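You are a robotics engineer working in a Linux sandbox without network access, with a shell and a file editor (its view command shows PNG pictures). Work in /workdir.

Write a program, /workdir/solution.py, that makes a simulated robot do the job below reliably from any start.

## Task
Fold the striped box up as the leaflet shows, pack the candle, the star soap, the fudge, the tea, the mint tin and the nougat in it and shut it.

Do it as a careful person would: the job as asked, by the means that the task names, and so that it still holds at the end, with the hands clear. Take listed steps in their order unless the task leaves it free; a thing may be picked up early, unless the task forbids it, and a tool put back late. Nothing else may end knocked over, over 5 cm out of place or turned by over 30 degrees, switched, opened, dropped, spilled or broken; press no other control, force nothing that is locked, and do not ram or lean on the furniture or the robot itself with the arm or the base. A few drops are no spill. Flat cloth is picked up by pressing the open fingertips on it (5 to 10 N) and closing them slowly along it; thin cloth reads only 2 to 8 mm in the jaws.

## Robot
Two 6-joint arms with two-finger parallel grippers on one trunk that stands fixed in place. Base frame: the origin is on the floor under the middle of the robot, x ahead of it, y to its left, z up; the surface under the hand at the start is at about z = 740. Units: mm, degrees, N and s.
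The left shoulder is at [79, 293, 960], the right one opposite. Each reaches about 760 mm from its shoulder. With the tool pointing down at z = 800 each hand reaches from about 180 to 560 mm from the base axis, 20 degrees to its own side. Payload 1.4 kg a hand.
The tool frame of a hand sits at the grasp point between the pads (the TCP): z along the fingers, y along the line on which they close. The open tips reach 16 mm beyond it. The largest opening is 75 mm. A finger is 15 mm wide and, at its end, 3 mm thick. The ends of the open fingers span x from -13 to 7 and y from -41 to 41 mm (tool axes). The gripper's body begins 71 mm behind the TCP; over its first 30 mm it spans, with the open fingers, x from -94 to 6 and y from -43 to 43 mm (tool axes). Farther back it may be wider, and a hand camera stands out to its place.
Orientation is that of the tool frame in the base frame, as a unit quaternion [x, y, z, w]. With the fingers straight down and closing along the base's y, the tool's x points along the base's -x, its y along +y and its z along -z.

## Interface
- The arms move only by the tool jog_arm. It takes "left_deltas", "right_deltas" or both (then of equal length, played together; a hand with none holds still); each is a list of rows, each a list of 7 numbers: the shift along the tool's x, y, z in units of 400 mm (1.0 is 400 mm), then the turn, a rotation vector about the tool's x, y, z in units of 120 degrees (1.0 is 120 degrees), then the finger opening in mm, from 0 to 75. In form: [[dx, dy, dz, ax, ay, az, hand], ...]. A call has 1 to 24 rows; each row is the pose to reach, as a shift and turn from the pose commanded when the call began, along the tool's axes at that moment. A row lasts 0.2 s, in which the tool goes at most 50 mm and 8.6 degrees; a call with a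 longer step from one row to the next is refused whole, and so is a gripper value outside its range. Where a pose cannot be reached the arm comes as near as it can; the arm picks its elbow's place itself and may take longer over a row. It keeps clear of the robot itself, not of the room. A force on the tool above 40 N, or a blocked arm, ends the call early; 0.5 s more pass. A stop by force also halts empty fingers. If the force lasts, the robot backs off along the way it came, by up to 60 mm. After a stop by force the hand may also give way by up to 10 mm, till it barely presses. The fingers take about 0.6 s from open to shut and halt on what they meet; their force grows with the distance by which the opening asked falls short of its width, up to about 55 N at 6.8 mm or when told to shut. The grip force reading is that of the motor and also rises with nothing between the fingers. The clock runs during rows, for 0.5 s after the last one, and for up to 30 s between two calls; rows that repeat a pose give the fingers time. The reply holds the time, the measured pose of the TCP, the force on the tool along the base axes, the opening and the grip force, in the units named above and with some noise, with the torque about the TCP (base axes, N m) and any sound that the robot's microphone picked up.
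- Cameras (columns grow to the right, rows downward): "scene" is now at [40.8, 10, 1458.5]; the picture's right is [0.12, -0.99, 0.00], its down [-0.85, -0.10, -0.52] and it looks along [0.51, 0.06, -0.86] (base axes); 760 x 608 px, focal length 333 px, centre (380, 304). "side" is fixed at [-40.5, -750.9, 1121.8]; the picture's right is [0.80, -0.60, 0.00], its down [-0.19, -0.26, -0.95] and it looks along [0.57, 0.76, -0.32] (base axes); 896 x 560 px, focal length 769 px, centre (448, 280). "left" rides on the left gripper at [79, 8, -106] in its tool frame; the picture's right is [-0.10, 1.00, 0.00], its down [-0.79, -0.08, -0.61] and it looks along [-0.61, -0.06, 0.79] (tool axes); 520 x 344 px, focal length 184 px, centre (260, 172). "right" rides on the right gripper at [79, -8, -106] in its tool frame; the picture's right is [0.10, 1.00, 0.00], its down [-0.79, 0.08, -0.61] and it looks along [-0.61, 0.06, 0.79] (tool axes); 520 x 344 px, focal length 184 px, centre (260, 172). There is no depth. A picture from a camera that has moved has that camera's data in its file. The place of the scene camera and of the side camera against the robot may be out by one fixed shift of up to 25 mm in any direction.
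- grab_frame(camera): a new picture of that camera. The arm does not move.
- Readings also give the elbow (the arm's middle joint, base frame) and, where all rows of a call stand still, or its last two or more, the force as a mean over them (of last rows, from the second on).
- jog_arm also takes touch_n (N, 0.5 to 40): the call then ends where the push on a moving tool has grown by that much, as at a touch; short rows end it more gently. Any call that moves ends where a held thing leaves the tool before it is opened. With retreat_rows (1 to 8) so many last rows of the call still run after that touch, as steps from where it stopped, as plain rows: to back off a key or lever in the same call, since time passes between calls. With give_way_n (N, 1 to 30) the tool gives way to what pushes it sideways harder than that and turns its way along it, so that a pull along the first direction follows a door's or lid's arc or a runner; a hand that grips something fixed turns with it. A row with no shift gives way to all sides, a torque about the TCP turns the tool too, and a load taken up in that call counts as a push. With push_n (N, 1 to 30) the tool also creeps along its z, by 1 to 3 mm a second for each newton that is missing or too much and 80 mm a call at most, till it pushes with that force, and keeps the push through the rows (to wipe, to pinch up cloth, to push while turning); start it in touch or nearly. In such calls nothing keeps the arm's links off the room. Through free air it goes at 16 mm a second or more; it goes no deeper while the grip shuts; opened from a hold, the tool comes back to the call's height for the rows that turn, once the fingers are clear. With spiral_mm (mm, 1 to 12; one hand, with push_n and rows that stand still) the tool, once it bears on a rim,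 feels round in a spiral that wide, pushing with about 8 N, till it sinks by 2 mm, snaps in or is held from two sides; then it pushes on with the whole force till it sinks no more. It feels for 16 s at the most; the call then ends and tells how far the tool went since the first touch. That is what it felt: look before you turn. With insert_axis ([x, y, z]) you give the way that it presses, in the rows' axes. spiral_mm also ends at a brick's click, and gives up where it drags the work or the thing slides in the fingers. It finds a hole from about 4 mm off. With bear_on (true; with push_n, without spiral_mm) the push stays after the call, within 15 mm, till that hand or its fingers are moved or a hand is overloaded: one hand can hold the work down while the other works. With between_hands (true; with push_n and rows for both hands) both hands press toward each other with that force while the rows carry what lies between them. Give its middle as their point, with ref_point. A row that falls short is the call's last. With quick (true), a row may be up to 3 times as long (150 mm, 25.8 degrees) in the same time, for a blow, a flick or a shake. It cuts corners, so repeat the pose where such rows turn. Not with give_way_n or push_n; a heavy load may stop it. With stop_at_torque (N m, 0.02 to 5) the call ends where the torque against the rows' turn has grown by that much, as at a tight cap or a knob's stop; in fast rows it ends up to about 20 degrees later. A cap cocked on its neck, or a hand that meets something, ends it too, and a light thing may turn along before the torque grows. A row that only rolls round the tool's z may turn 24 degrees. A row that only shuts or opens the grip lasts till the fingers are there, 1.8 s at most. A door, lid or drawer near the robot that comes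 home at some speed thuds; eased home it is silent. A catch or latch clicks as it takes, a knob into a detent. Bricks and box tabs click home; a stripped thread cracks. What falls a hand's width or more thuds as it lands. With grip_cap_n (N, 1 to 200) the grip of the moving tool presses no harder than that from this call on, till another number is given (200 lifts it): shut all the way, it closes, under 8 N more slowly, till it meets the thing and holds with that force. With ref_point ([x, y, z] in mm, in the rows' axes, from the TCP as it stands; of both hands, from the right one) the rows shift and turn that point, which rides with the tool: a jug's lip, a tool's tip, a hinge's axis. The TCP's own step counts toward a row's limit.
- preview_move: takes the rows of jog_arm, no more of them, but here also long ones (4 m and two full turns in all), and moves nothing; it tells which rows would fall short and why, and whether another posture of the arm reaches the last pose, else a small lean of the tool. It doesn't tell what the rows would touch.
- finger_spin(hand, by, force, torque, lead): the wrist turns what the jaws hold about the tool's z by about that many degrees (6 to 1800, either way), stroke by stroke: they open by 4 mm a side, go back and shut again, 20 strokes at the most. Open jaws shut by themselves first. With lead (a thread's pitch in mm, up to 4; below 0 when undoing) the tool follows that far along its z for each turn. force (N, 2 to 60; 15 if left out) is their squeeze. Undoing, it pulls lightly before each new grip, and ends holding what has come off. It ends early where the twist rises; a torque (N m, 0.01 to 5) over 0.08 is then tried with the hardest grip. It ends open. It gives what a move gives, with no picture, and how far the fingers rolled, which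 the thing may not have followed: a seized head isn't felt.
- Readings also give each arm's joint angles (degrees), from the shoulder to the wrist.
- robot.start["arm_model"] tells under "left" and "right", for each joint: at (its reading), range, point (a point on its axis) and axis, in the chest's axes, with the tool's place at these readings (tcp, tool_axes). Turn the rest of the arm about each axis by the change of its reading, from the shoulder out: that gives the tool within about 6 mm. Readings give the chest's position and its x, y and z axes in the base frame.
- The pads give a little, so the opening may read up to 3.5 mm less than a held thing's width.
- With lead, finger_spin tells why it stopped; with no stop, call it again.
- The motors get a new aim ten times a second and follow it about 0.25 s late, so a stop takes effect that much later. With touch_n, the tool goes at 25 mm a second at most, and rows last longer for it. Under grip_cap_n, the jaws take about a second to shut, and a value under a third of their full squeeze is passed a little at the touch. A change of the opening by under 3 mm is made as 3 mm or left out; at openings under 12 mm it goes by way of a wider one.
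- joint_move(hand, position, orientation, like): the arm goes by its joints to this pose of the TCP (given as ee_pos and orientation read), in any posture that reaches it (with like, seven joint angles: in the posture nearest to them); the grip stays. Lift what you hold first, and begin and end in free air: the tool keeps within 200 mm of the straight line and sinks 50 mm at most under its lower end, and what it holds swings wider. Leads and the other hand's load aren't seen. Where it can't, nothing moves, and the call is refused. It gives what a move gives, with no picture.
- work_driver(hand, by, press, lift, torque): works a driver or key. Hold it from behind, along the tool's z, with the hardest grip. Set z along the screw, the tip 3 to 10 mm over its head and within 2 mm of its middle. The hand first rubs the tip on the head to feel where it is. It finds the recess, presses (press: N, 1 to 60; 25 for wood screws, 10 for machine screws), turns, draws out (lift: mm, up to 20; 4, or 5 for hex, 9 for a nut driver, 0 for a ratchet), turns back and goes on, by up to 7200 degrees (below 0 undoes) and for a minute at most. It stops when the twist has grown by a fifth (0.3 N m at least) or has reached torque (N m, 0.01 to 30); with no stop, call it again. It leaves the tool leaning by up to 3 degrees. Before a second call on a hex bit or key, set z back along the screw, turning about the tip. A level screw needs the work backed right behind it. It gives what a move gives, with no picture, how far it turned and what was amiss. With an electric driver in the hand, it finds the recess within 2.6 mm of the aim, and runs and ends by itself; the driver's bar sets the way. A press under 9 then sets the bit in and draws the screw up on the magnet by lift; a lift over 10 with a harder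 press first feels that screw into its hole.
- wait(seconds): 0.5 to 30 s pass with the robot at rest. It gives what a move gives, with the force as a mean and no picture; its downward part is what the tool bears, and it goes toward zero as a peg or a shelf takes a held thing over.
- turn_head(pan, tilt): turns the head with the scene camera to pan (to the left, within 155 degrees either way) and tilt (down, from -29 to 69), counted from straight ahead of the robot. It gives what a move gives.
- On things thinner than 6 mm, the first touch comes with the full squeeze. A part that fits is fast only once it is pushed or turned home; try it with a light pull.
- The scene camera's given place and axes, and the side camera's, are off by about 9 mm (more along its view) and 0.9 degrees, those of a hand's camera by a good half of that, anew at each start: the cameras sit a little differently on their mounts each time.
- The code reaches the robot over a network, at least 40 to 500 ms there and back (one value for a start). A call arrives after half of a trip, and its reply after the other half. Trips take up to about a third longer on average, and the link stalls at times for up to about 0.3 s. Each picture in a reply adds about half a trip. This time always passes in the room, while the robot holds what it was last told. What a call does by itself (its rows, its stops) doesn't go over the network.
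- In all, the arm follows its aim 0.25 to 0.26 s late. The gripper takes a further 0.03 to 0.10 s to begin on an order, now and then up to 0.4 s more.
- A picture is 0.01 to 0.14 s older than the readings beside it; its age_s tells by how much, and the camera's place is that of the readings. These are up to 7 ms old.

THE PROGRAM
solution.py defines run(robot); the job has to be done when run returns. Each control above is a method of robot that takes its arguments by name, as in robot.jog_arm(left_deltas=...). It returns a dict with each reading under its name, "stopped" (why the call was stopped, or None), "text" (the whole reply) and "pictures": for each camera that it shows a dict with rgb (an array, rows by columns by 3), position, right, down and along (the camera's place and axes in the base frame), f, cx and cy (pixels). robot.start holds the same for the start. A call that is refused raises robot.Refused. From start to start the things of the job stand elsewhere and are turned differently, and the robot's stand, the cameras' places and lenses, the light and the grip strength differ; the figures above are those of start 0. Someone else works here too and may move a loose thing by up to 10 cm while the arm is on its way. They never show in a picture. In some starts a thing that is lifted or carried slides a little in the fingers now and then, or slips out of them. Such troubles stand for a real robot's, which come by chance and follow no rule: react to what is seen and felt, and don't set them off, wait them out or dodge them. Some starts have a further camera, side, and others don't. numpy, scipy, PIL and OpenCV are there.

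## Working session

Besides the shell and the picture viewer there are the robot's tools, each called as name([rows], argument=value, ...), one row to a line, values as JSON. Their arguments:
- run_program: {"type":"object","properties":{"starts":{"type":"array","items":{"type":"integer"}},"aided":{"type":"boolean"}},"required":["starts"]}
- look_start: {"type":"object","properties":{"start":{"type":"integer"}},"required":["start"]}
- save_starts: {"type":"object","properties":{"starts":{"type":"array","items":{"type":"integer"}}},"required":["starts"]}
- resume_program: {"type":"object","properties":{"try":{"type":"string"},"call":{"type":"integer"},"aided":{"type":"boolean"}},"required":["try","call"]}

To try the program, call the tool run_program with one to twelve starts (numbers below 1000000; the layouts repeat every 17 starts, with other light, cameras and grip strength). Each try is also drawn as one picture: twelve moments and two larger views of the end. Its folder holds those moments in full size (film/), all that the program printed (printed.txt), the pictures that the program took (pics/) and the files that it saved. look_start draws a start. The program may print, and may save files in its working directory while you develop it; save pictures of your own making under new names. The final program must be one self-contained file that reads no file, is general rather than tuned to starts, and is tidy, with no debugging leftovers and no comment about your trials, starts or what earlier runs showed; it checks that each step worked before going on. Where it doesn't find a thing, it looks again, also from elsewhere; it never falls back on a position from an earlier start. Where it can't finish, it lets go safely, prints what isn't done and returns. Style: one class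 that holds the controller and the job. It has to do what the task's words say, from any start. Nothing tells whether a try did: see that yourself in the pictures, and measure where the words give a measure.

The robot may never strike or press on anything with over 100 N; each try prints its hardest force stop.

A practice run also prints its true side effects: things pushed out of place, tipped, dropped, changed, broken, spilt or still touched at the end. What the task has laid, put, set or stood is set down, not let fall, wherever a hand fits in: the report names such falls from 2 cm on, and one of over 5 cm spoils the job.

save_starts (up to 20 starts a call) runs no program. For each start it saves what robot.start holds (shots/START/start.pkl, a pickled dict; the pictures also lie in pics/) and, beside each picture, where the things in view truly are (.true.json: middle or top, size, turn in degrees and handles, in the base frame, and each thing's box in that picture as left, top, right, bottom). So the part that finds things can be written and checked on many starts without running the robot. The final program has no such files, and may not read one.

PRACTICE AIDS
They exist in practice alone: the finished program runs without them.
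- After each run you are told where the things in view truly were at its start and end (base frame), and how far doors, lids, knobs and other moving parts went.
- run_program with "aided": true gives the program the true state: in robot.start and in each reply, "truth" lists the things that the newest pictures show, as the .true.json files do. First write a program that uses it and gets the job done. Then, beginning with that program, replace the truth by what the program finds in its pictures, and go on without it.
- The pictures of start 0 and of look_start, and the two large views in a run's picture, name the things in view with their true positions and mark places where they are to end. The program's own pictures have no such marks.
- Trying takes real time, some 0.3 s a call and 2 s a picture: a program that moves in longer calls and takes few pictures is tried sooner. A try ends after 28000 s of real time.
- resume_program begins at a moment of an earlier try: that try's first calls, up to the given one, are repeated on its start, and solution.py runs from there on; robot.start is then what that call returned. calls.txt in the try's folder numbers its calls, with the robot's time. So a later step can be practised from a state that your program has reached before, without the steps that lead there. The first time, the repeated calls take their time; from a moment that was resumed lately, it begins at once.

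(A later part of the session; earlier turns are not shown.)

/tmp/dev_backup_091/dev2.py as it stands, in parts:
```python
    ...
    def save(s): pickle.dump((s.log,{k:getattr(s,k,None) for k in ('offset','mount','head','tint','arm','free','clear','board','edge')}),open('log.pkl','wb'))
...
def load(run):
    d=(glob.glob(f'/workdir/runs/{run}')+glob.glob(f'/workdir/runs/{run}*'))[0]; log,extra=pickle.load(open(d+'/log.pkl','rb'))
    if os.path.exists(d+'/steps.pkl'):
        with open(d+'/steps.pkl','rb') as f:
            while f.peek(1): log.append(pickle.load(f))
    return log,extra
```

View /workdir/v/a.png

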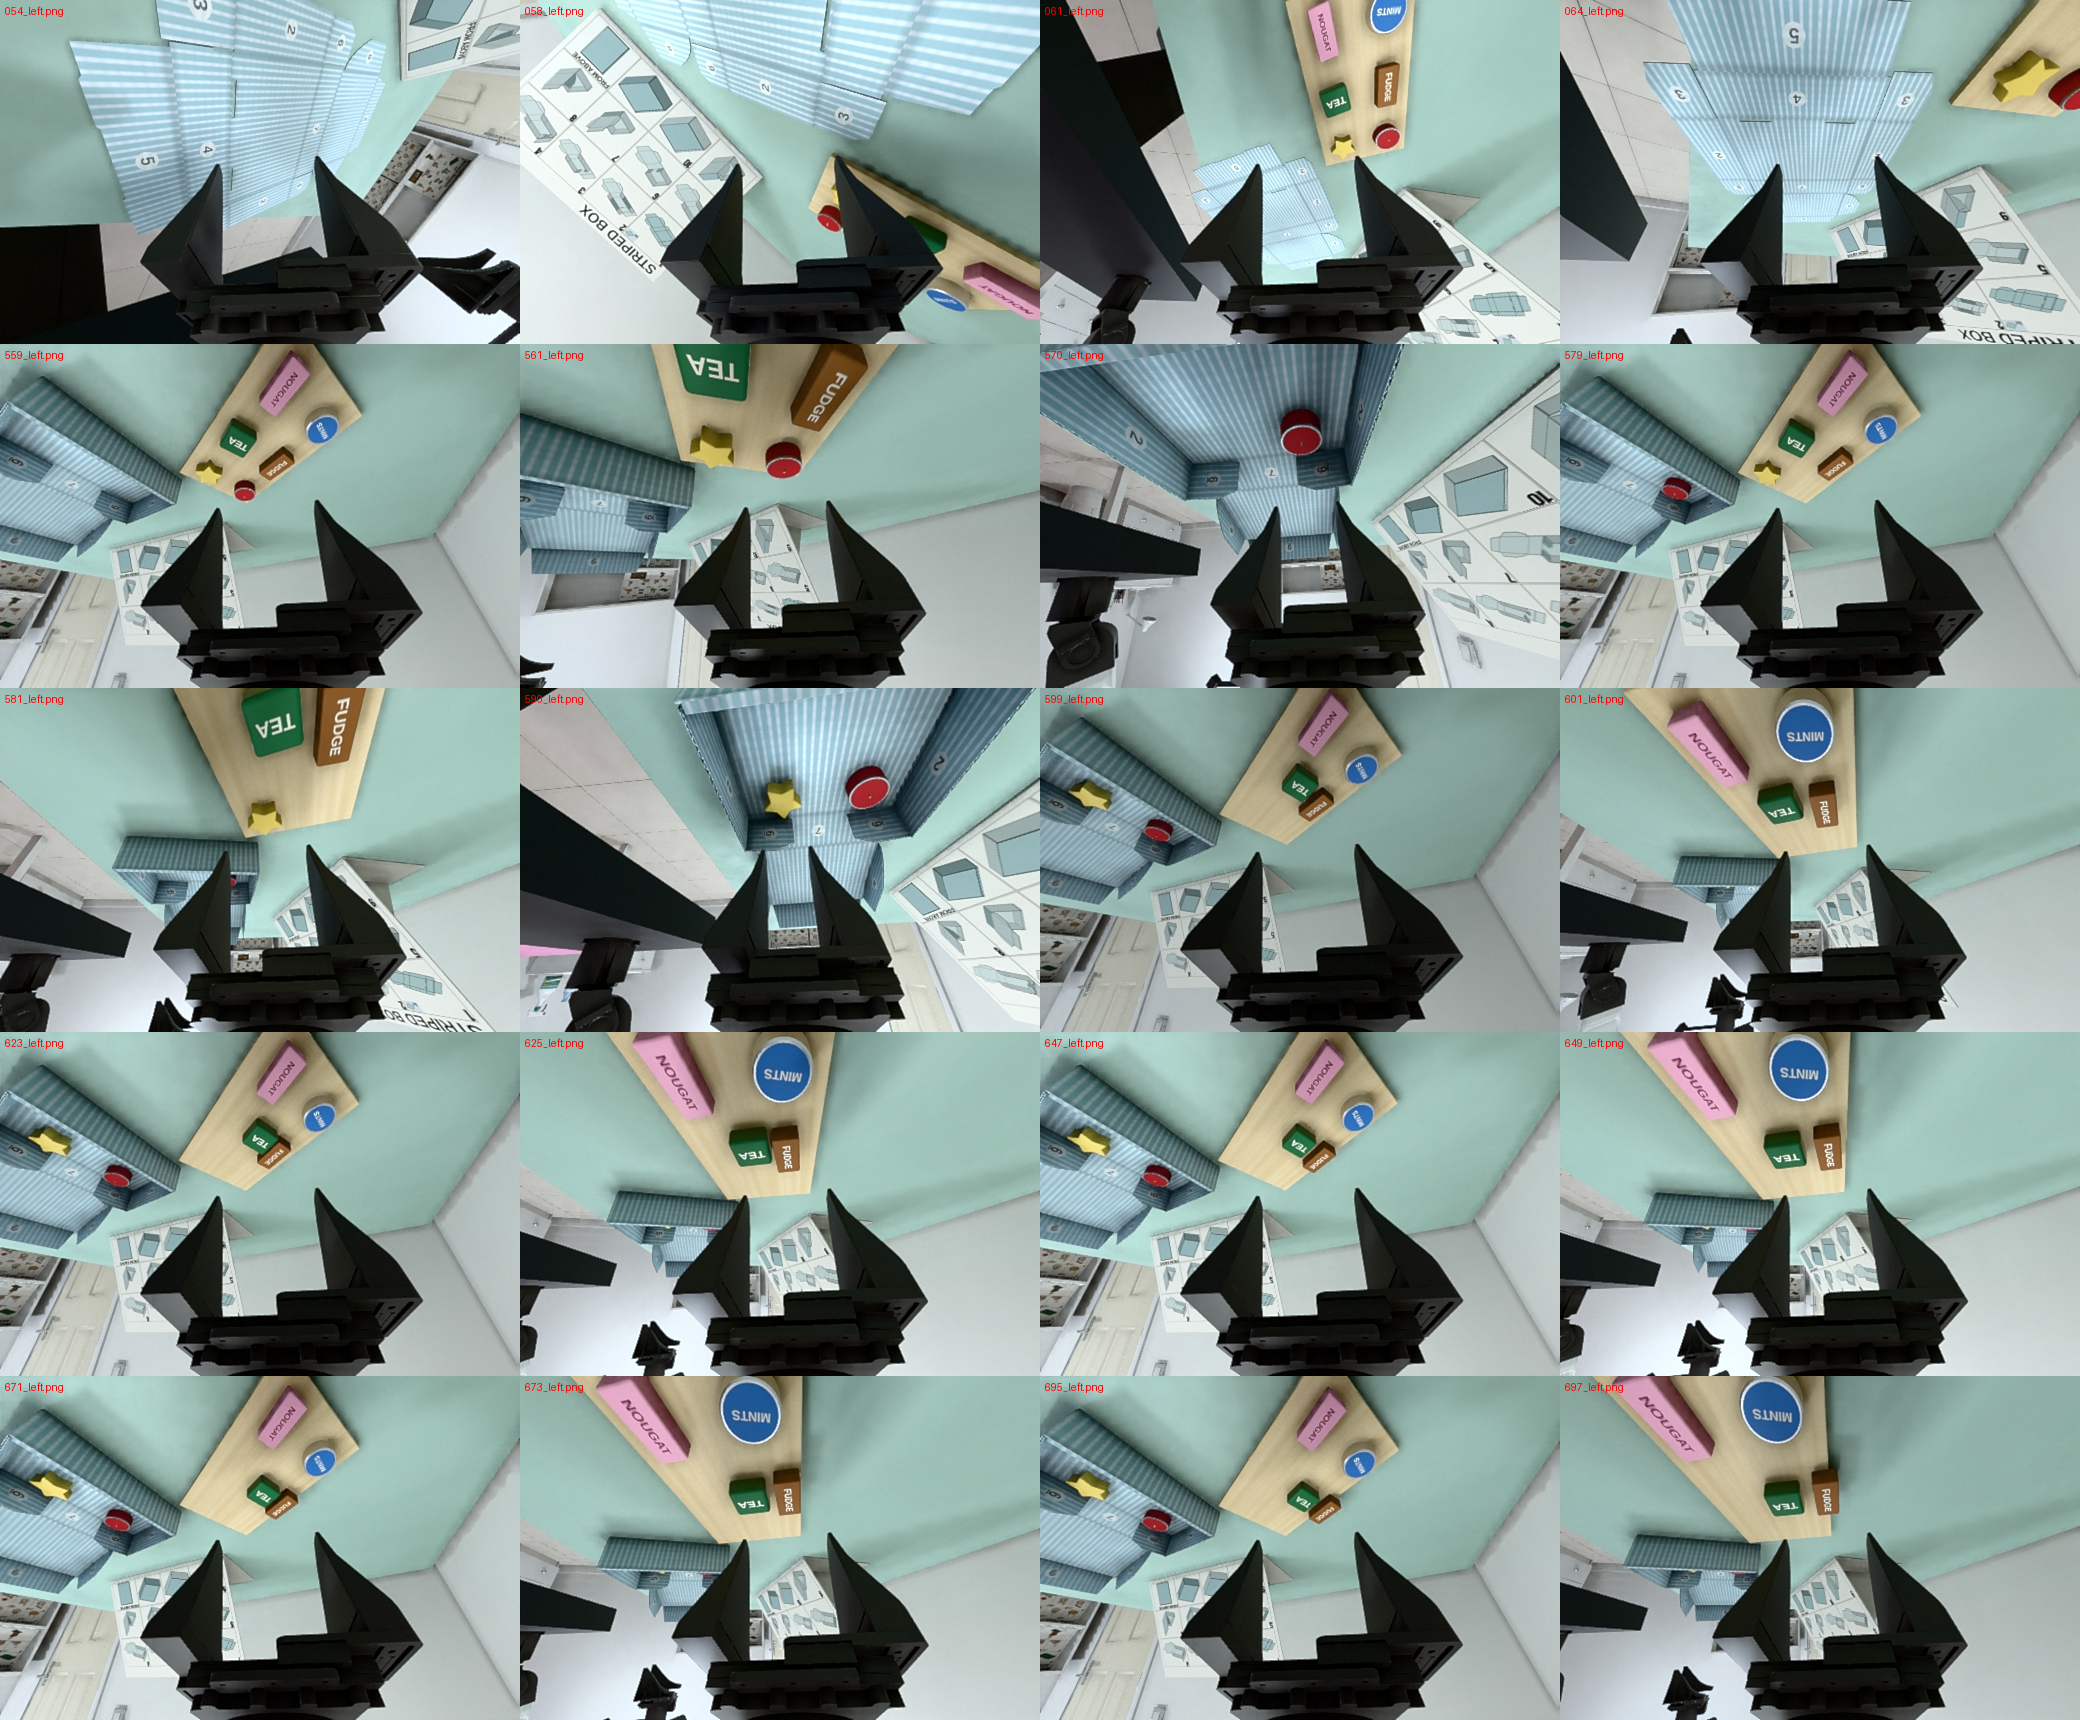

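```bash
cd /workdir; sed -n 1,260p dev/setup.py
```

```text
from sight import *
from itertools import product
from scipy.ndimage import distance_transform_edt
from scipy.sparse import coo_matrix
from scipy.sparse.csgraph import dijkstra
from scipy.spatial import KDTree

# Balls that fill a hand, and where each hand waits.
BALLS = np.array([(-5, 0, 8, 13), (-12, 0, -30, 24), (-26, 0, -72, 39), (-59, 0, -80, 49), (80, 0, -120, 26),
                  (35, 0, -128, 12), (-48, 0, -130, 36)], float)
PARKED = {"left": (280, 280, 980), "right": (250, -520, 980)}
# Where the right hand's camera overlooks the table, as place and stance.
OVERLOOKS = [((235, -180, 1015), (180, 16, 28)), ((235, -340, 1015), (180, 14, 0))]
# The chart of the table.
MAP_CORNER, MAP_SIZE, MAP_CELL = np.array([0, -800]), (900, 1500), 3
# In the frame of the box: the middle of the blank, the points that it stands on, and which way its ends lie.
MIDDLE = np.array([0.0, 60.0, 0.0])
FEET = [(u, v, 0) for u in (-65, 65) for v in (-60, 60)]
SIGN = {"near": 1, "far": -1, "front": -1, "back": 1}


def towards(degrees):
    return np.array([cos(degrees), sin(degrees), 0])


def wrap(degrees):
    return (degrees + 180) % 360 - 180


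def stance(camera, lean=0, way=0):
    """Fingers down with the camera at a heading, then leaned so that the fingers point towards another heading."""
    return rot(towards(way - 90), lean) @ aim(-UP, towards(camera))


def tipped(degrees):
    """Tips the box forward over the foot of its front wall."""
    return about([0, -70.25, 0], U, degrees)


def cheapest_ways(toll, start, spacing):
    """For each cell of a grid of tolls: the least cost of getting there from the start, and the cell before it."""
    cells, links = np.arange(toll.size).reshape(toll.shape), []
    for step in list(product((-1, 0, 1), repeat=3))[:13]:
        a, b = (cells[tuple(slice(max(way * k, 0), n + min(way * k, 0)) for k, n in zip(step, toll.shape))].ravel() for way in (1, -1))
        links.append((np.linalg.norm(np.multiply(step, spacing)) * (toll.flat[a] + toll.flat[b]) / 2, a, b))
    costs, a, b = map(np.concatenate, zip(*links))
    return dijkstra(coo_matrix((costs, (a, b)), (toll.size,) * 2), False, start, True)


class Setup(Sight):
    def __init__(self, robot):
        super().__init__(robot)
        self.free = self.clear = np.full((1, 1), 999.0)
        self.edge = self.board = None
        self.allowance = 0
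        self.treats = {}

    # Free moves

    def hull(self, h, q, width=40):
        """The middles of the balls that outline an arm at these joint angles."""
        C, joints, axes = self.chain(h, q)
        link = lambda j, x, z: pose(joints[..., j, :], np.stack([x, cross(z, x), z], -1))
        neck, forearm = (link(j, axes[..., j, :], unit(joints[..., j, :] - joints[..., j - 1, :])) for j in (4, 3))
        links = C, C @ pose(V * width / 2), C @ pose(-V * width / 2), neck, forearm
        return np.concatenate([apply(T, np.array(balls)[:, :3]) for T, balls in zip(links, HULL)], -2)

    def body_gap(self, points, radii=0):
        """How far the nearest of the points, or of balls round them, is from the robot's base plate and shoulders."""
        plate = np.linalg.norm(np.maximum(points[..., ::2] - (164, 868), 0), axis=-1)
        axis = self.arm["left"]["base"] + UP * np.minimum(points[..., 2:] - 960, 17)
        shoulder = np.linalg.norm(abs(points) - axis, axis=-1) - 65
        return (np.minimum(plate, shoulder) - radii).min(-1)

    def reachable(self, h, T, margin=3, width=75):
        """Whether a hand can take a pose, and press if it is on the table, clear of the robot and the leaflet."""
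        C, q = self.command(h, T, -20 * UP * (apply(T, TIP)[..., 2:] < TABLE + 5))
        balls = self.hull(h, q, width)
        mast = np.linalg.norm(apply(C, self.arm[h]["wrist"])[..., :2], axis=-1)
        room = self.room(balls - 0.5 * (balls[..., 2:] - TABLE) * U, self.clear, HULL_RADII)
        free = (self.body_gap(balls, HULL_RADII) > margin + 2 + self.caution["body"]) & (mast > 180)
        return (self.margin(h, q) > margin) & free & (room > margin - 3)

    def gap(self, left, right, widths=(40, 40)):
        """The room between the arms with the hands at these poses: as they truly stand, and as the robot reckons."""
        gaps = []
        for joints, margin in (self.solve, 3), (lambda h, T: self.command(h, T)[1], 5):
            a, b = (self.hull(h, joints(h, T), width) for h, T, width in zip(HANDS, (left, right), widths))
            squares = dot(a, a) + np.swapaxes(dot(b, b), -1, -2) - 2 * a @ np.swapaxes(b, -1, -2)
            gaps.append((np.sqrt(abs(squares)) - HULL_RADII[:, None] - HULL_RADII).min((-1, -2)) - margin)
        return np.minimum(*gaps) - self.caution["other arm"]

    def gap_at(self, h, T, width=0):
        """The room between the arms if one hand goes to a pose, and opens this far."""
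        hands, widths = {**self.goal, h: T}, {**self.grip, h: max(self.grip[h], width)}
        return self.gap(*map(hands.get, HANDS), [*map(widths.get, HANDS)])

    def card_cloud(self):
        return KDTree(np.zeros((1, 3)) if self.box is None else apply(self.box, self.card_points((1, 0.7, 0.4))))

    def leeway(self, h, T, card, width=0):
        """How far a hand at this pose, with the treat that it may carry, is from the card and from the other arm."""
        radii = BALLS[:, 3] + (BALLS[:, 2] > -30) * max(self.grip[h], width, 70 * self.carrying) * 0.3
        return np.minimum((card.query(apply(T, BALLS[:, :3]))[0] - radii).min(-1), self.gap_at(h, T, width))

    def swing(self, h, T, grip=None, rest=1):
        """Takes a hand to a true pose by its joints, bending the way till it goes round the box and the other arm."""
        card, width = self.card_cloud(), grip or 0
        ends = [(apply(end, TIP), self.leeway(h, end, card, width) - 3) for end in (self.goal[h], T)]
        floor = min(TABLE + 65, ends[0][0][2] - 10, ends[1][0][2] - 10)
        chance, share = np.random.default_rng(0), np.linspace(0, 1, 31)[:, None]
        nearest = [self.true_pose(h, self.within_reach(h, end, 0 * UP, 0)) for end in (self.goal[h], T)]
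        trials = np.linspace(*self.solve(h, np.array(nearest)), 31)[None]
        for spread in np.tile((4, 9, 20), 14):
            paths = self.chain(h, trials)[0]
            tips = apply(paths, TIP)
            wanted = np.min([least + 0.2 * np.linalg.norm(tips - end, axis=-1) for end, least in ends], 0).clip(max=20)
            lack = np.max([wanted - self.leeway(h, paths, card, width), floor - tips[..., 2], 40 * ~self.reachable(h, paths, 1, max(self.grip[h], width))], 0)[:, 1:-1]
            strides = abs(np.diff(trials, axis=1)).max(-1)
            best = (np.square(lack).sum(1) + 0.1 * np.square(strides).sum(1)).argmin()
            if lack[best].max() < 2:
                break
            bumps = np.sin(np.pi * share ** chance.uniform(0.45, 1, (12, 1, 1)))
            trials = trials[best] + np.r_[[0 * share], bumps, bumps[:, ::-1]] * chance.normal(0, spread, (25, 1, 6))
        if lack[best].max() > 2: self.say("tight swing", h, -lack[best].max(), ends[0][1], ends[1][1])
        stops = np.nonzero(np.diff(np.r_[0, np.cumsum(strides[best]) // 6][:-1]))[0] + 1
        self.move(h, [*paths[best, stops], T], grip, step=47, turn=8.3, rest=rest)

    def rise(self, h, height, **options):
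        lift = TABLE + height - apply(self.goal[h], TIP)[2]
        if lift > 1:
            self.move(h, pose(UP * lift) @ self.goal[h], **options)

    def park(self, h):
        if np.linalg.norm(self.goal[h][:3, 3] - PARKED[h]) > 60:
            self.rise(h, 85)
            self.swing(h, pose(PARKED[h], DOWN), rest=0)

    def clear_hands(self):
        for h in HANDS:
            self.park(h)

    def go(self, h, path, **options):
        """A move in the frame of the box."""
        return self.move(h, [self.box @ T for T in ([path] if isinstance(path, np.ndarray) else path)], **options)

    def here(self, h):
        return inv(self.box) @ self.goal[h]

    def tip(self, h):
        return apply(self.hand(h), TIP)

    def approach(self, h, T, height=85, grip=None):
        """Brings a hand high over a pose that is given in the frame of the box."""
        self.rise(h, height)
        self.swing(h, self.box @ pose(UP * max(height - apply(T, TIP)[2], 0)) @ T, grip=grip)

    def press(self, h, T, force, **options):
        """Sets the fingertips down with a force, correcting the height by how far the hand really sinks."""
        self.move(h, T, step=15)
        for _ in range(9):
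            self.move(h, T, force=-UP * force, rest=1, **options)
            gap = max(self.tip(h)[2] - apply(T, TIP)[2] + 0.15 * force, (self.force(h)[2] - force - 7) / 2.3)
            if abs(gap) < 1.2:
                break
            T = pose(UP * gap) @ T
        return T

    def hold_down(self, h, T, force, height=85):
        self.approach(h, T, height, grip=0)
        return self.press(h, self.box @ T, force)

    def let_up(self, h, height=85):
        self.move(h, [self.hand(h), pose(UP * 8) @ self.hand(h)], force=[self.load[h] * UP, 0 * UP])
        self.rise(h, height)

    def withdraw(self, h, height=85):
        """After a stop: draws the hand back along its fingers while it opens, and takes it up."""
        self.move(h, self.goal[h] @ pose([0, 0, -30]), grip=[min(self.grip[h] + 20, 75)], step=6, grip_cap_n=200)
        self.rise(h, height)

    def back_off(self, h):
        """Takes a hand a little way up, to where it has most room."""
        shifts = 45 * unit([(x, y, 1) for x, y in product((0, -1, 1, -3, 3), repeat=2)])
        ends = pose(shifts) @ self.goal[h]
        room = np.minimum(self.gap_at(h, ends), 30) + 20 * self.reachable(h, ends, 0, self.grip[h])
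        self.move(h, ends[(room + 0.2 * shifts[:, 2]).argmax()])

    def grasp(self, name, spot, fingers, camera, angles=(), tilt=0):
        """The pose that pinches a panel at a spot; spot and directions are those of the flat blank."""
        T = frames({**self.angles, **dict(angles)})[name]
        return T @ place([*spot, 0], rot("z", tilt) @ aim(fingers, camera), (-3.5, 0, 16))

    def pinch(self, h, T, height=85, opening=40, force=25):
        """Brings the open fingers down along themselves over a panel, and shuts them on it."""
        before = T @ pose([0, 0, -30])
        self.approach(h, before, height, grip=opening)
        self.go(h, [before, T], step=15, rest=1)
        self.go(h, T, grip=0, rest=4, grip_cap_n=force)
        self.rep("pinched", h)
        self.check_card(h)

    def check_card(self, h):
        if not 0.4 < self.state[h + "_width"] < 9 or self.state[h + "_grasp_force"] < 4:
            raise Trouble(f"the {h} hand has no hold on the card")

    def release(self, h, height=85, opening=20):
        self.move(h, self.goal[h], grip=opening, rest=2, grip_cap_n=200)
        self.move(h, self.goal[h] @ pose([0, 0, -30]), step=15)
        self.rise(h, height, rest=1)

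    # Finding the box

    def overviews(self):
        """Lists of pictures of the whole table: from the head, and at last from the right hand."""
        self.clear_hands()
        for pan, tilt in (-10, 60), (-25, 55), (10, 55):
            if abs(np.subtract(self.state["head pan, tilt"], (pan, tilt))).max() > 2:
                self.call("turn_head", pan=pan, tilt=tilt)
            yield [self.look("scene")]
        views = []
        for spot, turn in OVERLOOKS:
            self.swing("right", place(spot, stance(*turn)), grip=75, rest=2)
            views.append(self.look("right"))
        self.park("right")
        yield views

    def survey(self):
        """Finds the flat blank and charts the table, and leaves both arms out of the way."""
        for views in self.overviews():
            for view in views:
                if fit := self.find_card(view):
                    self.box = level(self.camera(view) @ inv(fit["C"]))
                    self.stands.append(self.box)
                    self.note_sighting(view, fit)
                    self.chart(sorted(views, key=lambda other: other is view))
                    return
        raise Trouble("the flat box wasn't found")

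    def holds_front(self):
        _, v, z = apply(self.here("left"), TIP)
        return 3 < self.state["left_width"] < 12 and abs(v + 67) < 25 and z < 50

    def locate(self, h, free=None, loose=12, states=(), least=0.6):
        """Updates the box's place, and the free angles, from a picture; states are further guesses at the angles."""
        view = self.look(h)
        C = inv(self.box) @ self.camera(view)
        pivot = apply(inv(self.box), self.tip(h)) * [1, 1, 0] if h in HANDS else np.zeros(3)
        flat = self.box[2, 2] > 0.99
        spread = (loose, loose, 1, 0.3, 0.3, loose / 4) if flat else (loose,) * 3 + (loose / 3,) * 3
        asked, free = free or {}, {name: 3 for name, angle in self.angles.items() if abs(angle) > 4} | (free or {})
        states = states or [{name: self.angles[name] + way * doubt} for name, doubt in asked.items() if doubt > 7 for way in (-1, 1)]
        guesses = [self.angles] + [self.angles | state for state in states]
        fits = [self.fit(view, C, angles, spread, free, pivot, (22, 14, 9, 6, 4, 3, 3)) for angles in guesses]
        for enough, radius, turn in (0.85, 48, 9), (0.72, 128, 30):
            if flat and not self.holds_front() and max(fit["share"] * (fit["count"] > 24) for fit in fits) < enough:
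                farther = [self.fit(view, self.search(view, C, angles, radius, turn), angles, spread, free, pivot) for angles in guesses]
                fits += [fit for fit in farther if fit["share"] > (0.78 if h in HANDS else 0.6)]
        fit = max(fits, key=lambda fit: fit["count"] * fit["share"] ** 2 + 3 * (fit["guess"] is self.angles))
        moved = C @ inv(fit["C"])
```

```bash
cd /workdir; cat dev/dev2.py; cat dev/dry.py; ls dev; python - <<'EOF_PY'
import json
d=json.load(open('shots/1000/pics/000_scene.true.json')) if __import__('os').path.exists('shots/1000/pics/000_scene.true.json') else None
print(json.dumps(d)[:2500])
EOF_PY
```

```text
import glob,pickle,os,sys,time,traceback
import numpy as np
from sight import *
np.set_printoptions(precision=1,suppress=True,linewidth=220)
TN={'right side':'near side','left side':'far side','right front ear':'near front ear','left front ear':'far front ear','right back ear':'near back ear','left back ear':'far back ear','front wall':'front','wall top':'top','inner wall':'inner','back wall':'back','lid':'lid','lid flap':'flap','right lid wing':'near wing','left lid wing':'far wing'}
SH=lambda k:''.join(w[0] for w in k.split()) if ' ' in k else k
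def dev(Base):
  class Dev(Base):
    def __init__(s,robot,resume=None):
        s.log=[]; s.n=0; s.clicks=0; s.carrying=False; s.treats={}; s.truth={}; s.f=open('log.txt','a'); s.robot=robot; s.state=robot.start
        if resume: s.__dict__.update(pickle.load(open(glob.glob('/workdir/runs/%s/%s.state'%tuple(resume.split(':')))[0],'rb')))
        else: super().__init__(robot)
        s.caution={'body':0,'other arm':0}
        if not hasattr(s,'optics'): s.optics={}
        s.allowance=0
        s.upd(robot.start)
    def keep(s,name):
        pickle.dump({k:v for k,v in s.__dict__.items() if k not in('robot','log','f','state')},open(f'{name}.state','wb'))
    def say(s,*a): print(f"{s.n} {s.state['t']:.0f}s",*[f'{x:.1f}' if isinstance(x,float) and abs(x)>=1.01 else x for x in a],file=s.f,flush=True)
    def upd(s,r):
        for t in r.get('truth',[]): s.truth[t['name'].replace('striped box ','')]=t
    def call(s,name,**k):
        try: r=super().call(name,**k)
        except s.robot.Refused as e: s.say('REFUSED',name,e); raise
        s.n+=1; s.upd(r)
        extra=[l for l in r['text'].split('\n') if not l.startswith(('left_','right_','chest','head','t:','taken','stops so far')) and 'joints allow' not in l]
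        if extra: s.say('   #',str(extra)[:150])
        s.append(dict(name=name,n=s.n,pic=r.get('pictures'),state={a:b for a,b in s.state.items() if a not in('pictures','truth','text')},ang=s.tang(),box=s.box,angles=dict(s.angles),tb=s.truth.get('striped box')))
        return r
    def append(s,e):
        with open('steps.pkl','ab') as f: pickle.dump(e,f)
    def save(s): pickle.dump((s.log,{k:getattr(s,k,None) for k in ('offset','mount','head','tint','arm','free','clear','board','edge')}),open('log.pkl','wb'))
    def snap(s,cam): s.look(cam)
    def lies(s,name):
        if name in s.truth:
            t=s.truth[name]; B=s.truth['striped box']; s.say("  lies",name, apply(inv(pose(B["centre"], rot("z", B["yaw"]))), t["centre"]), t["tilt"], s.tb())
    def short(s,k): return SH(k)
    def tang(s): return {TN.get(k,k):t['now'] for k,t in s.truth.items() if 'now' in t}
    def ta(s): return ' '.join(f'{SH(k)}={v:.0f}' for k,v in s.tang().items() if abs(v)>1.5)
    def tb(s):
        t=s.truth.get('striped box'); return t and f"[{t['centre'][0]:.0f} {t['centre'][1]:.0f} {t['centre'][2]-741:.0f} y{t['yaw']:.0f} t{t['tilt']}]"
    def rep(s,tag,h='right'):
        tip=apply(inv(s.box),s.tip(h)); G=apply(s.here(h),[0,0,16])
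        s.say(tag,'tip',tip,'e',tip-G,'F',(s.box[:3,:3].T@s.force(h)).round(),'w',s.state[h+'_width'],s.state[h+'_grasp_force'],s.ta(),s.tb())
  return Dev
def runner(Base,job,resume=None):
    def run(robot):
        b=dev(Base)(robot,resume)
        try: job(b)
        except Exception: b.say(' | '.join(l.strip()[-110:] for l in traceback.format_exc().split('\n') if 'File' in l or l[:1].isalpha())[-520:])
        finally: b.save()
    return run

def agenda(lo=0,hi=99):
    def job(b):
        for i,(what,step,panels) in enumerate(b.agenda()):
            if lo<=i<hi:
                if not b.attempt(step,panels): b.say('GAVE UP'); return
                b.keep(str(i+1)); b.say('DONE',what,b.ta(),b.tb())
    return job

def load(run):
    d=(glob.glob(f'/workdir/runs/{run}')+glob.glob(f'/workdir/runs/{run}*'))[0]; log,extra=pickle.load(open(d+'/log.pkl','rb'))
    if os.path.exists(d+'/steps.pkl'):
        with open(d+'/steps.pkl','rb') as f:
            while f.peek(1): log.append(pickle.load(f))
    return log,extra
# dry run of the planning on the layouts: python dev/dry.py N [N..]  (N or RUN:state)
import sys,pickle,json,glob,time,traceback; sys.path.insert(0,'/workdir/dev')
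from pack import *
np.set_printoptions(precision=0,suppress=True,linewidth=200)
class R:
    class Refused(Exception): pass
class Dry(Pack):
    def say(s,*a):
        if a[0] in('route','tight swing'): s.out.append((s.what,)+a)
    def rep(s,*a): pass
    snap=lies=rep
    def sync(s,h): pass
    def calibrate(s,p): pass
    def survey(s):
        for h in HANDS: s.park(h)
    def play(s,rows,grips=None,**o):
        for h,r in rows.items():
            if not r: continue
            s.sent[h]=r[-1]; s.grip[h]=((grips or {}).get(h) or [s.grip[h]])[-1]
        s.clicks+=2*(o.get('grip_cap_n')==40)
        for h in HANDS:
            s.state[h+'_width']=s.grip[h] or (6 if h=='left' else 1.4); s.state[h+'_wrist_force']=-s.load[h]; s.state[h+'_grasp_force']=20
            if h=='left' and s.what.startswith('pack') and not s.grip[h]: s.state['left_width']=TREATS[s.what[9:]].width
    def hand(s,h): return s.goal[h] if hasattr(s,'goal') else super().hand(h)
    def find_box(s,states=()): s.survey()
    def press(s,h,T,f): s.move(h,T); return T
    def locate(s,h,free=None,loose=0,states=(),least=0): return dict(sigma=dict.fromkeys(PANELS,1))
    def pin_board(s): pass
    def longest_hold(s,holds,stands):
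        T,st=super().longest_hold(holds,stands); s.to=st[-1]; return T,st
    def find_again(s,states=()): s.box=s.to; s.survey()
    def note_treats(s,cam,names=0):
        if s.what.startswith('pack') and s.grip['left'] not in (62,75) and cam=='left':
            n=s.what[9:]; s.treats[n]=s.find_at(apply(s.box,[*TREATS[n].slot,1.5]))
        return s.treats
def make(n):
    st=pickle.load(open(f'/workdir/shots/{n}/start.pkl','rb')); r=R(); r.start=st; b=Dry(r); b.out=[]; b.what=''
    view=b.prepare('scene',st['pictures']['scene']); T={t['name']:t for t in json.load(open(glob.glob(f'/workdir/shots/{n}/pics/*scene*.true.json')[0]))['things']}
    b.prepare('right',st['pictures']['right']); fit=b.find_card(view); B=T.get('striped box')
    b.box=level(b.camera(view)@inv(fit['C'])) if fit else pose([*B['centre'][:2],TABLE],rot('z',B['yaw']))
    b.chart([view])
    for k in TREATS:
        f=b.spot(view,TREATS[k])
        b.treats[k]=f or b.find_at(np.r_[b.board.mean(0),TABLE+9])
    b.state=dict(st); return b
if __name__=='__main__':
  for n in sys.argv[1:]:
    t=time.time(); b=make(int(n.split(":")[0])%17); res='ok'
    if ':' in n:
        S=pickle.load(open(glob.glob(f'/workdir/runs/{n.split(":")[1]}_start{n.split(":")[0]}/1.state')[0],'rb'))
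        b.__dict__.update({k:S[k] for k in ('offset','edge','board','box')})
        for k in 'free','clear': m=S[k]<=0; setattr(b,k,3*np.float32(distance_transform_edt(~m)-distance_transform_edt(m)))
    for what,step,_ in b.agenda():
        b.what=what
        try: b.caution=dict.fromkeys(b.caution,0); step()
        except Trouble as e: res=f'FAIL {what}: {e}'; break
    print('==',n,f'edge {b.edge:.0f}',res,f'{time.time()-t:.0f}s')
    print('   '+' | '.join(f"{''.join(w[0] for w in o[0].split() if w!='the')} "+(f"{o[4][0]:.0f},{o[4][1]:.0f},{o[5]%360:.0f} s{o[9]:.0f} t{o[11]:.0f}" if o[1]=='route' else f"TIGHT {o[2][0]} {o[3]:.0f}") for o in b.out if o[1]=='route' or o[3]<-3),flush=True)
L
M
O
S
__pycache__
build.py
cal0.py
cal1.py
cal2.py
cal3.py
cal4.py
cals.pkl
core.py
dev2.py
dry.py
dv.py
ed.py
ev.py
evfit.py
evs.py
exp.py
fold.py
fold_old.txt
lg.py
lib.py
lid.py
lint.py
model.py
mont.py
off.py
ov.py
pack.py
replay.py
setup.py
setup_old.txt
sight.py
st.py
tr.py
treats.py
variants.json
{"time_s": 0.0, "things": [{"name": "striped box", "centre": [358.0, -147.0, 741.0], "size": [182.0, 139.0, 2.0], "yaw": 141.0, "tilt": 0, "foot_top_z": [740.0, 742.0], "box": [395, 271, 492, 358]}, {"name": "candle", "centre": [316.0, 202.0, 760.0], "size": [37.0, 37.0, 20.0], "yaw": 43.0, "tilt": 1, "foot_top_z": [750.0, 770.0], "box": [276, 311, 296, 331]}, {"name": "striped box inside", "top": [358.0, -147.0, 742.0], "size": [156.0, 106.0], "yaw": 141.0}, {"name": "star soap", "centre": [369.0, 248.0, 758.0], "size": [44.0, 42.0, 18.0], "yaw": 30.0, "tilt": 1, "foot_top_z": [749.0, 768.0], "box": [260, 289, 280, 308]}, {"name": "fudge", "centre": [367.0, 140.0, 760.0], "size": [52.0, 26.0, 19.0], "yaw": 126.0, "tilt": 1, "foot_top_z": [750.0, 770.0], "box": [304, 289, 330, 312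]}, {"name": "tea", "centre": [421.0, 185.0, 760.0], "size": [38.0, 38.0, 20.0], "yaw": 45.0, "tilt": 1, "foot_top_z": [749.0, 770.0], "box": [288, 268, 311, 290]}, {"name": "mint tin", "centre": [418.0, 78.0, 760.0], "size": [39.0, 39.0, 18.0], "yaw": 27.0, "tilt": 1, "foot_top_z": [750.0, 769.0], "box": [337, 272, 355, 290]}, {"name": "nougat", "centre": [472.0, 123.0, 759.0], "size": [52.0, 24.0, 18.0], "yaw": 133.0, "tilt": 1, "foot_top_z": [750.0, 768.0], "box": [317, 250, 340, 272]}, {"name": "striped box right side", "centre": [267.0, -73.0, 741.0], "moves": "turns", "axis": [0.63, 0.78, 0.0], "pivot": [288.0, -90.0, 741.0], "now": 0.0, "shut_open": [90.0, 0.0], "box": [382, 320, 446, 376]}, {"name": "striped box right front ear", "centre": [328.0, 2.0, 741.0], "handles": [[345.0, 17.0, 741.0]], "moves": "turns", "axis": [0.78, -0.63, 0.0], "pivot": [309.0, -21.0, 741.0], "now": -0.0, "shut_open": [90.0, 0.0], "box": [364, 306, 395, 337]}, {"name": "striped box front wall", "centre": [418.0, -72.0, 741.0], "moves": "turns", "axis": [0.78, -0.63, 0.0], "pivot": [402.0, -92.0, 741.0], "now": 0.0, "shut_open": [90.0, 0.0], "box": [377, 256, 434, 319]}, {"name": "striped box wall top", "centre": [436.0, -50.0, 741.0], "moves": "turns", "axis": [0.78, -0.63, 0.0], "pivot": [435.0, -52.0, 741.0], "now": -0.1, "shut_open": [90.0, 0.0], "box": [377, 254, 424, 305]}, {"name": "striped box inner wall", "centre": [454.0, -28.0, 741.0], "handles": [[465.0, -14.0, 741.0]], "moves": "turns", "axis": [0.78, -0.63, 0.0], "pivot": [438.0, -48.0, 741.0], "now": -0.0, "shut_open": [90.0, 0.0], "box": [362, 251, 423, 304]}, {"name": "striped box right back ear", "centre": [208.0, -147.0, 741.0
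```

```bash
cd /workdir; grep -n "def set_box_down" -A32 dev/*.py | cut -d- -f3- | cut -c1-200; grep -n "def bring" -A50 dev/setup.py | cut -c1-200; grep -n "def find_box" -A40 dev/setup.py | cut -c1-200
```

```text
dev/lid.py:110:    def set_box_down(self):
        """Leaves the box where it can be packed and shut."""
        drops = [("left", [self.drop_way(name, lean) for lean in (20, 32)]) for name in TREATS]
        self.tow(later=self.shut_needs() + drops)
        self.release("left")
        self.find_box()

    @staticmethod
    def lid_pose(back, lid, along, lean, width):
        """The right hand with its front finger on the outside of the lid, so far along from the hinge."""
        spot = apply(frames(dict(back=back, lid=lid))["lid"], [0, 122.5 + along, -1])
        return place(spot, stance(0, lean, 270), (-3.5, width / 2 + 3, 16))

    def lid_course(self):
        """Up from behind the lid, over, and down till the wings are in and the rear finger is behind the back wall."""
        back, lid = max(self.angles["back"] - 12, 8), self.angles["lid"] * (self.angles["lid"] > 15)
        stops = [(back, lid, 120, 45, 0), (back / 2 + 45, lid, 120, 45, 0), (90, lid, 118, 35, 0),
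                 (90, max(lid, 40), 118, 35, 0), (90, max(lid, 45), 66, 35, 75), (90, 65, 66, 35, 75)]
        return [stage for a, b in zip(stops, stops[1:]) for stage in np.linspace(a, b, 9)[:-1]] + stops[-1:]

    @staticmethod
    def guide_pose(v, z):
        """The left hand with its shut fingertips before the front wall or the flap."""
        return place([0, v, z], stance(0, 45, 90), (-3.5, -3, 16))

    def shut_needs(self):
        guide = [self.guide_pose(*spot) for spot in ((-80, 35), (-100, 90), (-45, 88), (-49, 70))]
        push = [self.lid_pose(*stage) for stage in [*self.lid_course(), (90, 90, 70, 14, 75)]]
        return [("left", [guide]), ("right", [push])]

    def shut_lid(self):
        """The right hand brings the lid over, the left one keeps the box in place and then steers the flap in."""
        self.find_box()
474:    def bring(self, needs, pads=(), wish=None):
475-        """Sees to it that the box stands where the hands can go their ways, and returns one way for each need.
476-
477-        A need is a hand with ways to choose from; pads are points of the box that have to be over the table."""
478-        pads = np.array([*FEET, *pads])
479-        for count in range(7):
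480-            settled = count > 2 or wish is None or np.linalg.norm(apply(self.box, MIDDLE)[:2] - wish) < 25
481-            if settled and (found := self.ways_here(needs, pads)):
482-                return found
483-            holds = self.side_holds()
484-            if not holds:
485-                wish = self.slide(needs, pads, wish, min(18 + 4 * count, 26))
486-            elif self.angles["front"] < 20 and self.choose(self.box[None], "right", holds, margin=3)[0] < 0:
487-                self.slide([("right", holds)], FEET)
488-            else:
489-                self.carry(holds, self.route(needs, pads, ("right", holds)))
490-        raise Trouble("the box couldn't be brought to its place")
491-
492-    def longest_hold(self, holds, stands):
493-        """The right hand's hold that takes the box farthest along these stands, and the stands that it does for."""
494-        counts = [np.r_[self.choose(stands, "right", [hold], margin=0), -1].argmin() for hold in holds]
495-        if max(counts) < min(len(stands), 2):
496-            raise Trouble("the box is out of reach")
497-        return holds[np.argmax(counts)][0], stands[:max(counts)]
498-
499-    def slide(self, needs, pads, wish=None, most=18):
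500-        """Slides the blank with a fingertip, harder where the board lies on its edge, and returns where it is bound."""
501-        reach = heading(self.box[:3, 3] - self.arm["right"]["base"]) - heading(self.box[:3, 0])
502-        holds = [[place([*spot, CARD], stance(reach + camera, lean, reach))] for lean in (0, 15, 28, 40)
503-                 for spot in ((0, 50), (50, 50), (-50, 50), (0, 150), (0, -40)) for camera in (180, 90, 270)
504-                 if apply(self.box, [*spot, 0])[0] > self.edge + 30]
505-        route = self.route(needs, pads, ("right", holds), 0, 0, wish)
506-        T, stands = self.longest_hold(holds, route)
507-        outline = self.board.astype(np.float32)
508-        under = max(cv2.pointPolygonTest(outline, tuple(point[:2]), True) for point in apply(self.box, self.card_points())) > -6
509-        force = most if under else 14
510-        self.park("left")
511-        if under:
512-            self.pin_board()
513-        T = inv(self.box) @ self.hold_down("right", T, force, 60)
514-        for i in range(1, len(stands), 3):
515-            pull = force * (0.4 * unit(stands[i, :3, 3] - stands[i - 1, :3, 3]) - UP)
516-            self.move("right", stands[i:i + 3] @ T, force=[pull] * len(stands[i:i + 3]), rest=1)
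517-            self.rep("sliding")
518-            T = pose(UP * np.clip((self.force("right")[2] - force) / 4, -1, 3)) @ T
519-        self.let_up("right", 60)
520-        if under:
521-            self.let_up("left")
522-        self.find_again()
523-        return apply(route[-1], MIDDLE)[:2]
524-
299:    def find_box(self, states=()):
300-        """With both arms out of the way, finds the box again, and its angles near one of these states."""
301-        self.clear_hands()
302-        names = [name for state in states for name in state]
303-        fit = self.locate("scene", dict.fromkeys(names, 15), 15, states)
304-        if not fit or fit["share"] < 0.72:
305-            view = self.look("scene")
306-            if elsewhere := self.find_card(view):
307-                self.box = level(self.camera(view) @ inv(elsewhere["C"]))
308-                fit = self.locate("scene", dict.fromkeys(names, 15), 15, states)
309-        if fit and not names:
310-            return
311-        card = self.card_cloud()
312-        views = [place([u, v, z], stance(camera, lean, 90)) for z, lean in ((130, 0), (140, 25), (190, 0))
313-                 for camera in (0, 60, -60, 130, -130) for u, v in ((30, 0), (90, 60), (-30, 60), (30, -90))]
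314-        views = [T for T in views if self.leeway("right", self.box @ T, card, 75) > 35 and self.way("right", [[T]])]
315-        for T in sorted(views, key=lambda T: -self.shown(T, states or [{}]))[:9:4]:
316-            self.approach("right", T, grip=75)
317-            doubts = {name: 2 + 1.5 * fit["sigma"][name] if fit else 15 for name in names}
318-            doubtful = [state for state in states if min(map(doubts.get, state)) > 9]
319-            fit = self.locate("right", doubts, 12, doubtful) or fit
320-            if fit and fit["share"] > 0.72:
321-                break
322-        if not fit:
323-            raise Trouble("the box wasn't found")
324-
325-    def shown(self, T, states):
326-        """How much of the outline the right hand's camera sees from a pose; the states' panels count most."""
327-        seen = [self.silhouette(self.optics["right"], T @ self.mount["right"], self.angles | state) for state in states]
328-        return sum((np.isin(names, list(state)) + 0.1) @ (pixels[:, 1] < 200)
329-                   for state, (names, _, pixels, *_) in zip(states, seen))
330-
331-    def find_again(self, states=()):
332-        if any(abs(angle) > 10 for angle in self.angles.values()):
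333-            self.find_box(states)
334-        else:
335-            self.survey()
336-
337-    # Room on the table
338-
339-    def chart(self, views):
```

```bash
cd /workdir; tail -8 runs/091_start96/printed.txt; ls -d runs/09*; ls runs/091_start96/pics | grep png | tail -34 | tr '\n' ' '; python - <<'EOF_PY'
from PIL import Image, ImageDraw
import glob,os
fs=sorted(glob.glob('runs/091_start96/pics/*left.png'))[-6:]
W=Image.new('RGB',(520*3,344*2))
for i,f in enumerate(fs):
    im=Image.open(f).convert('RGB'); ImageDraw.Draw(im).text((5,5),os.path.basename(f),fill=(255,0,0)); W.paste(im,((i%3)*520,(i//3)*344))
W.save('v/a.png')
EOF_PY
```

```text
Trouble: stopped in row 9 (left hand): the held thing left the tool; the commanded pose is now the measured one
Next: pack the nougat
Trouble: stopped in row 5 (left hand): the held thing left the tool; the commanded pose is now the measured one
Trouble: the nougat is out of reach
Trouble: the nougat is out of reach
Trouble: the nougat is out of reach
Trouble: the nougat is out of reach
Not done: pack the nougat, check that all is packed, shut the lid, take the hands away
runs/090_start1001
runs/090_start1003
runs/090_start1004
runs/090_start1008
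runs/090_start1010
runs/090_start1013
runs/090_start1014
runs/090_start1017
runs/090_start1018
runs/090_start1019
runs/090_start1072
runs/090_start91
runs/091_start100
runs/091_start101
runs/091_start1014
runs/091_start102
runs/091_start103
runs/091_start104
runs/091_start1072
runs/091_start91
runs/091_start96
runs/091_start97
runs/091_start98
runs/091_start99
595_scene.png 596_scene.png 598_left.png 603_scene.png 607_left.png 609_scene.png 610_scene.png 612_left.png 617_scene.png 621_left.png 623_scene.png 624_scene.png 626_left.png 641_scene.png 642_scene.png 643_scene.png 645_left.png 650_scene.png 654_left.png 656_scene.png 657_scene.png 659_left.png 673_scene.png 674_scene.png 675_scene.png 683_scene.png 684_scene.png 685_scene.png 692_scene.png 693_scene.png 694_scene.png 701_scene.png 702_scene.png 703_scene.png 
```

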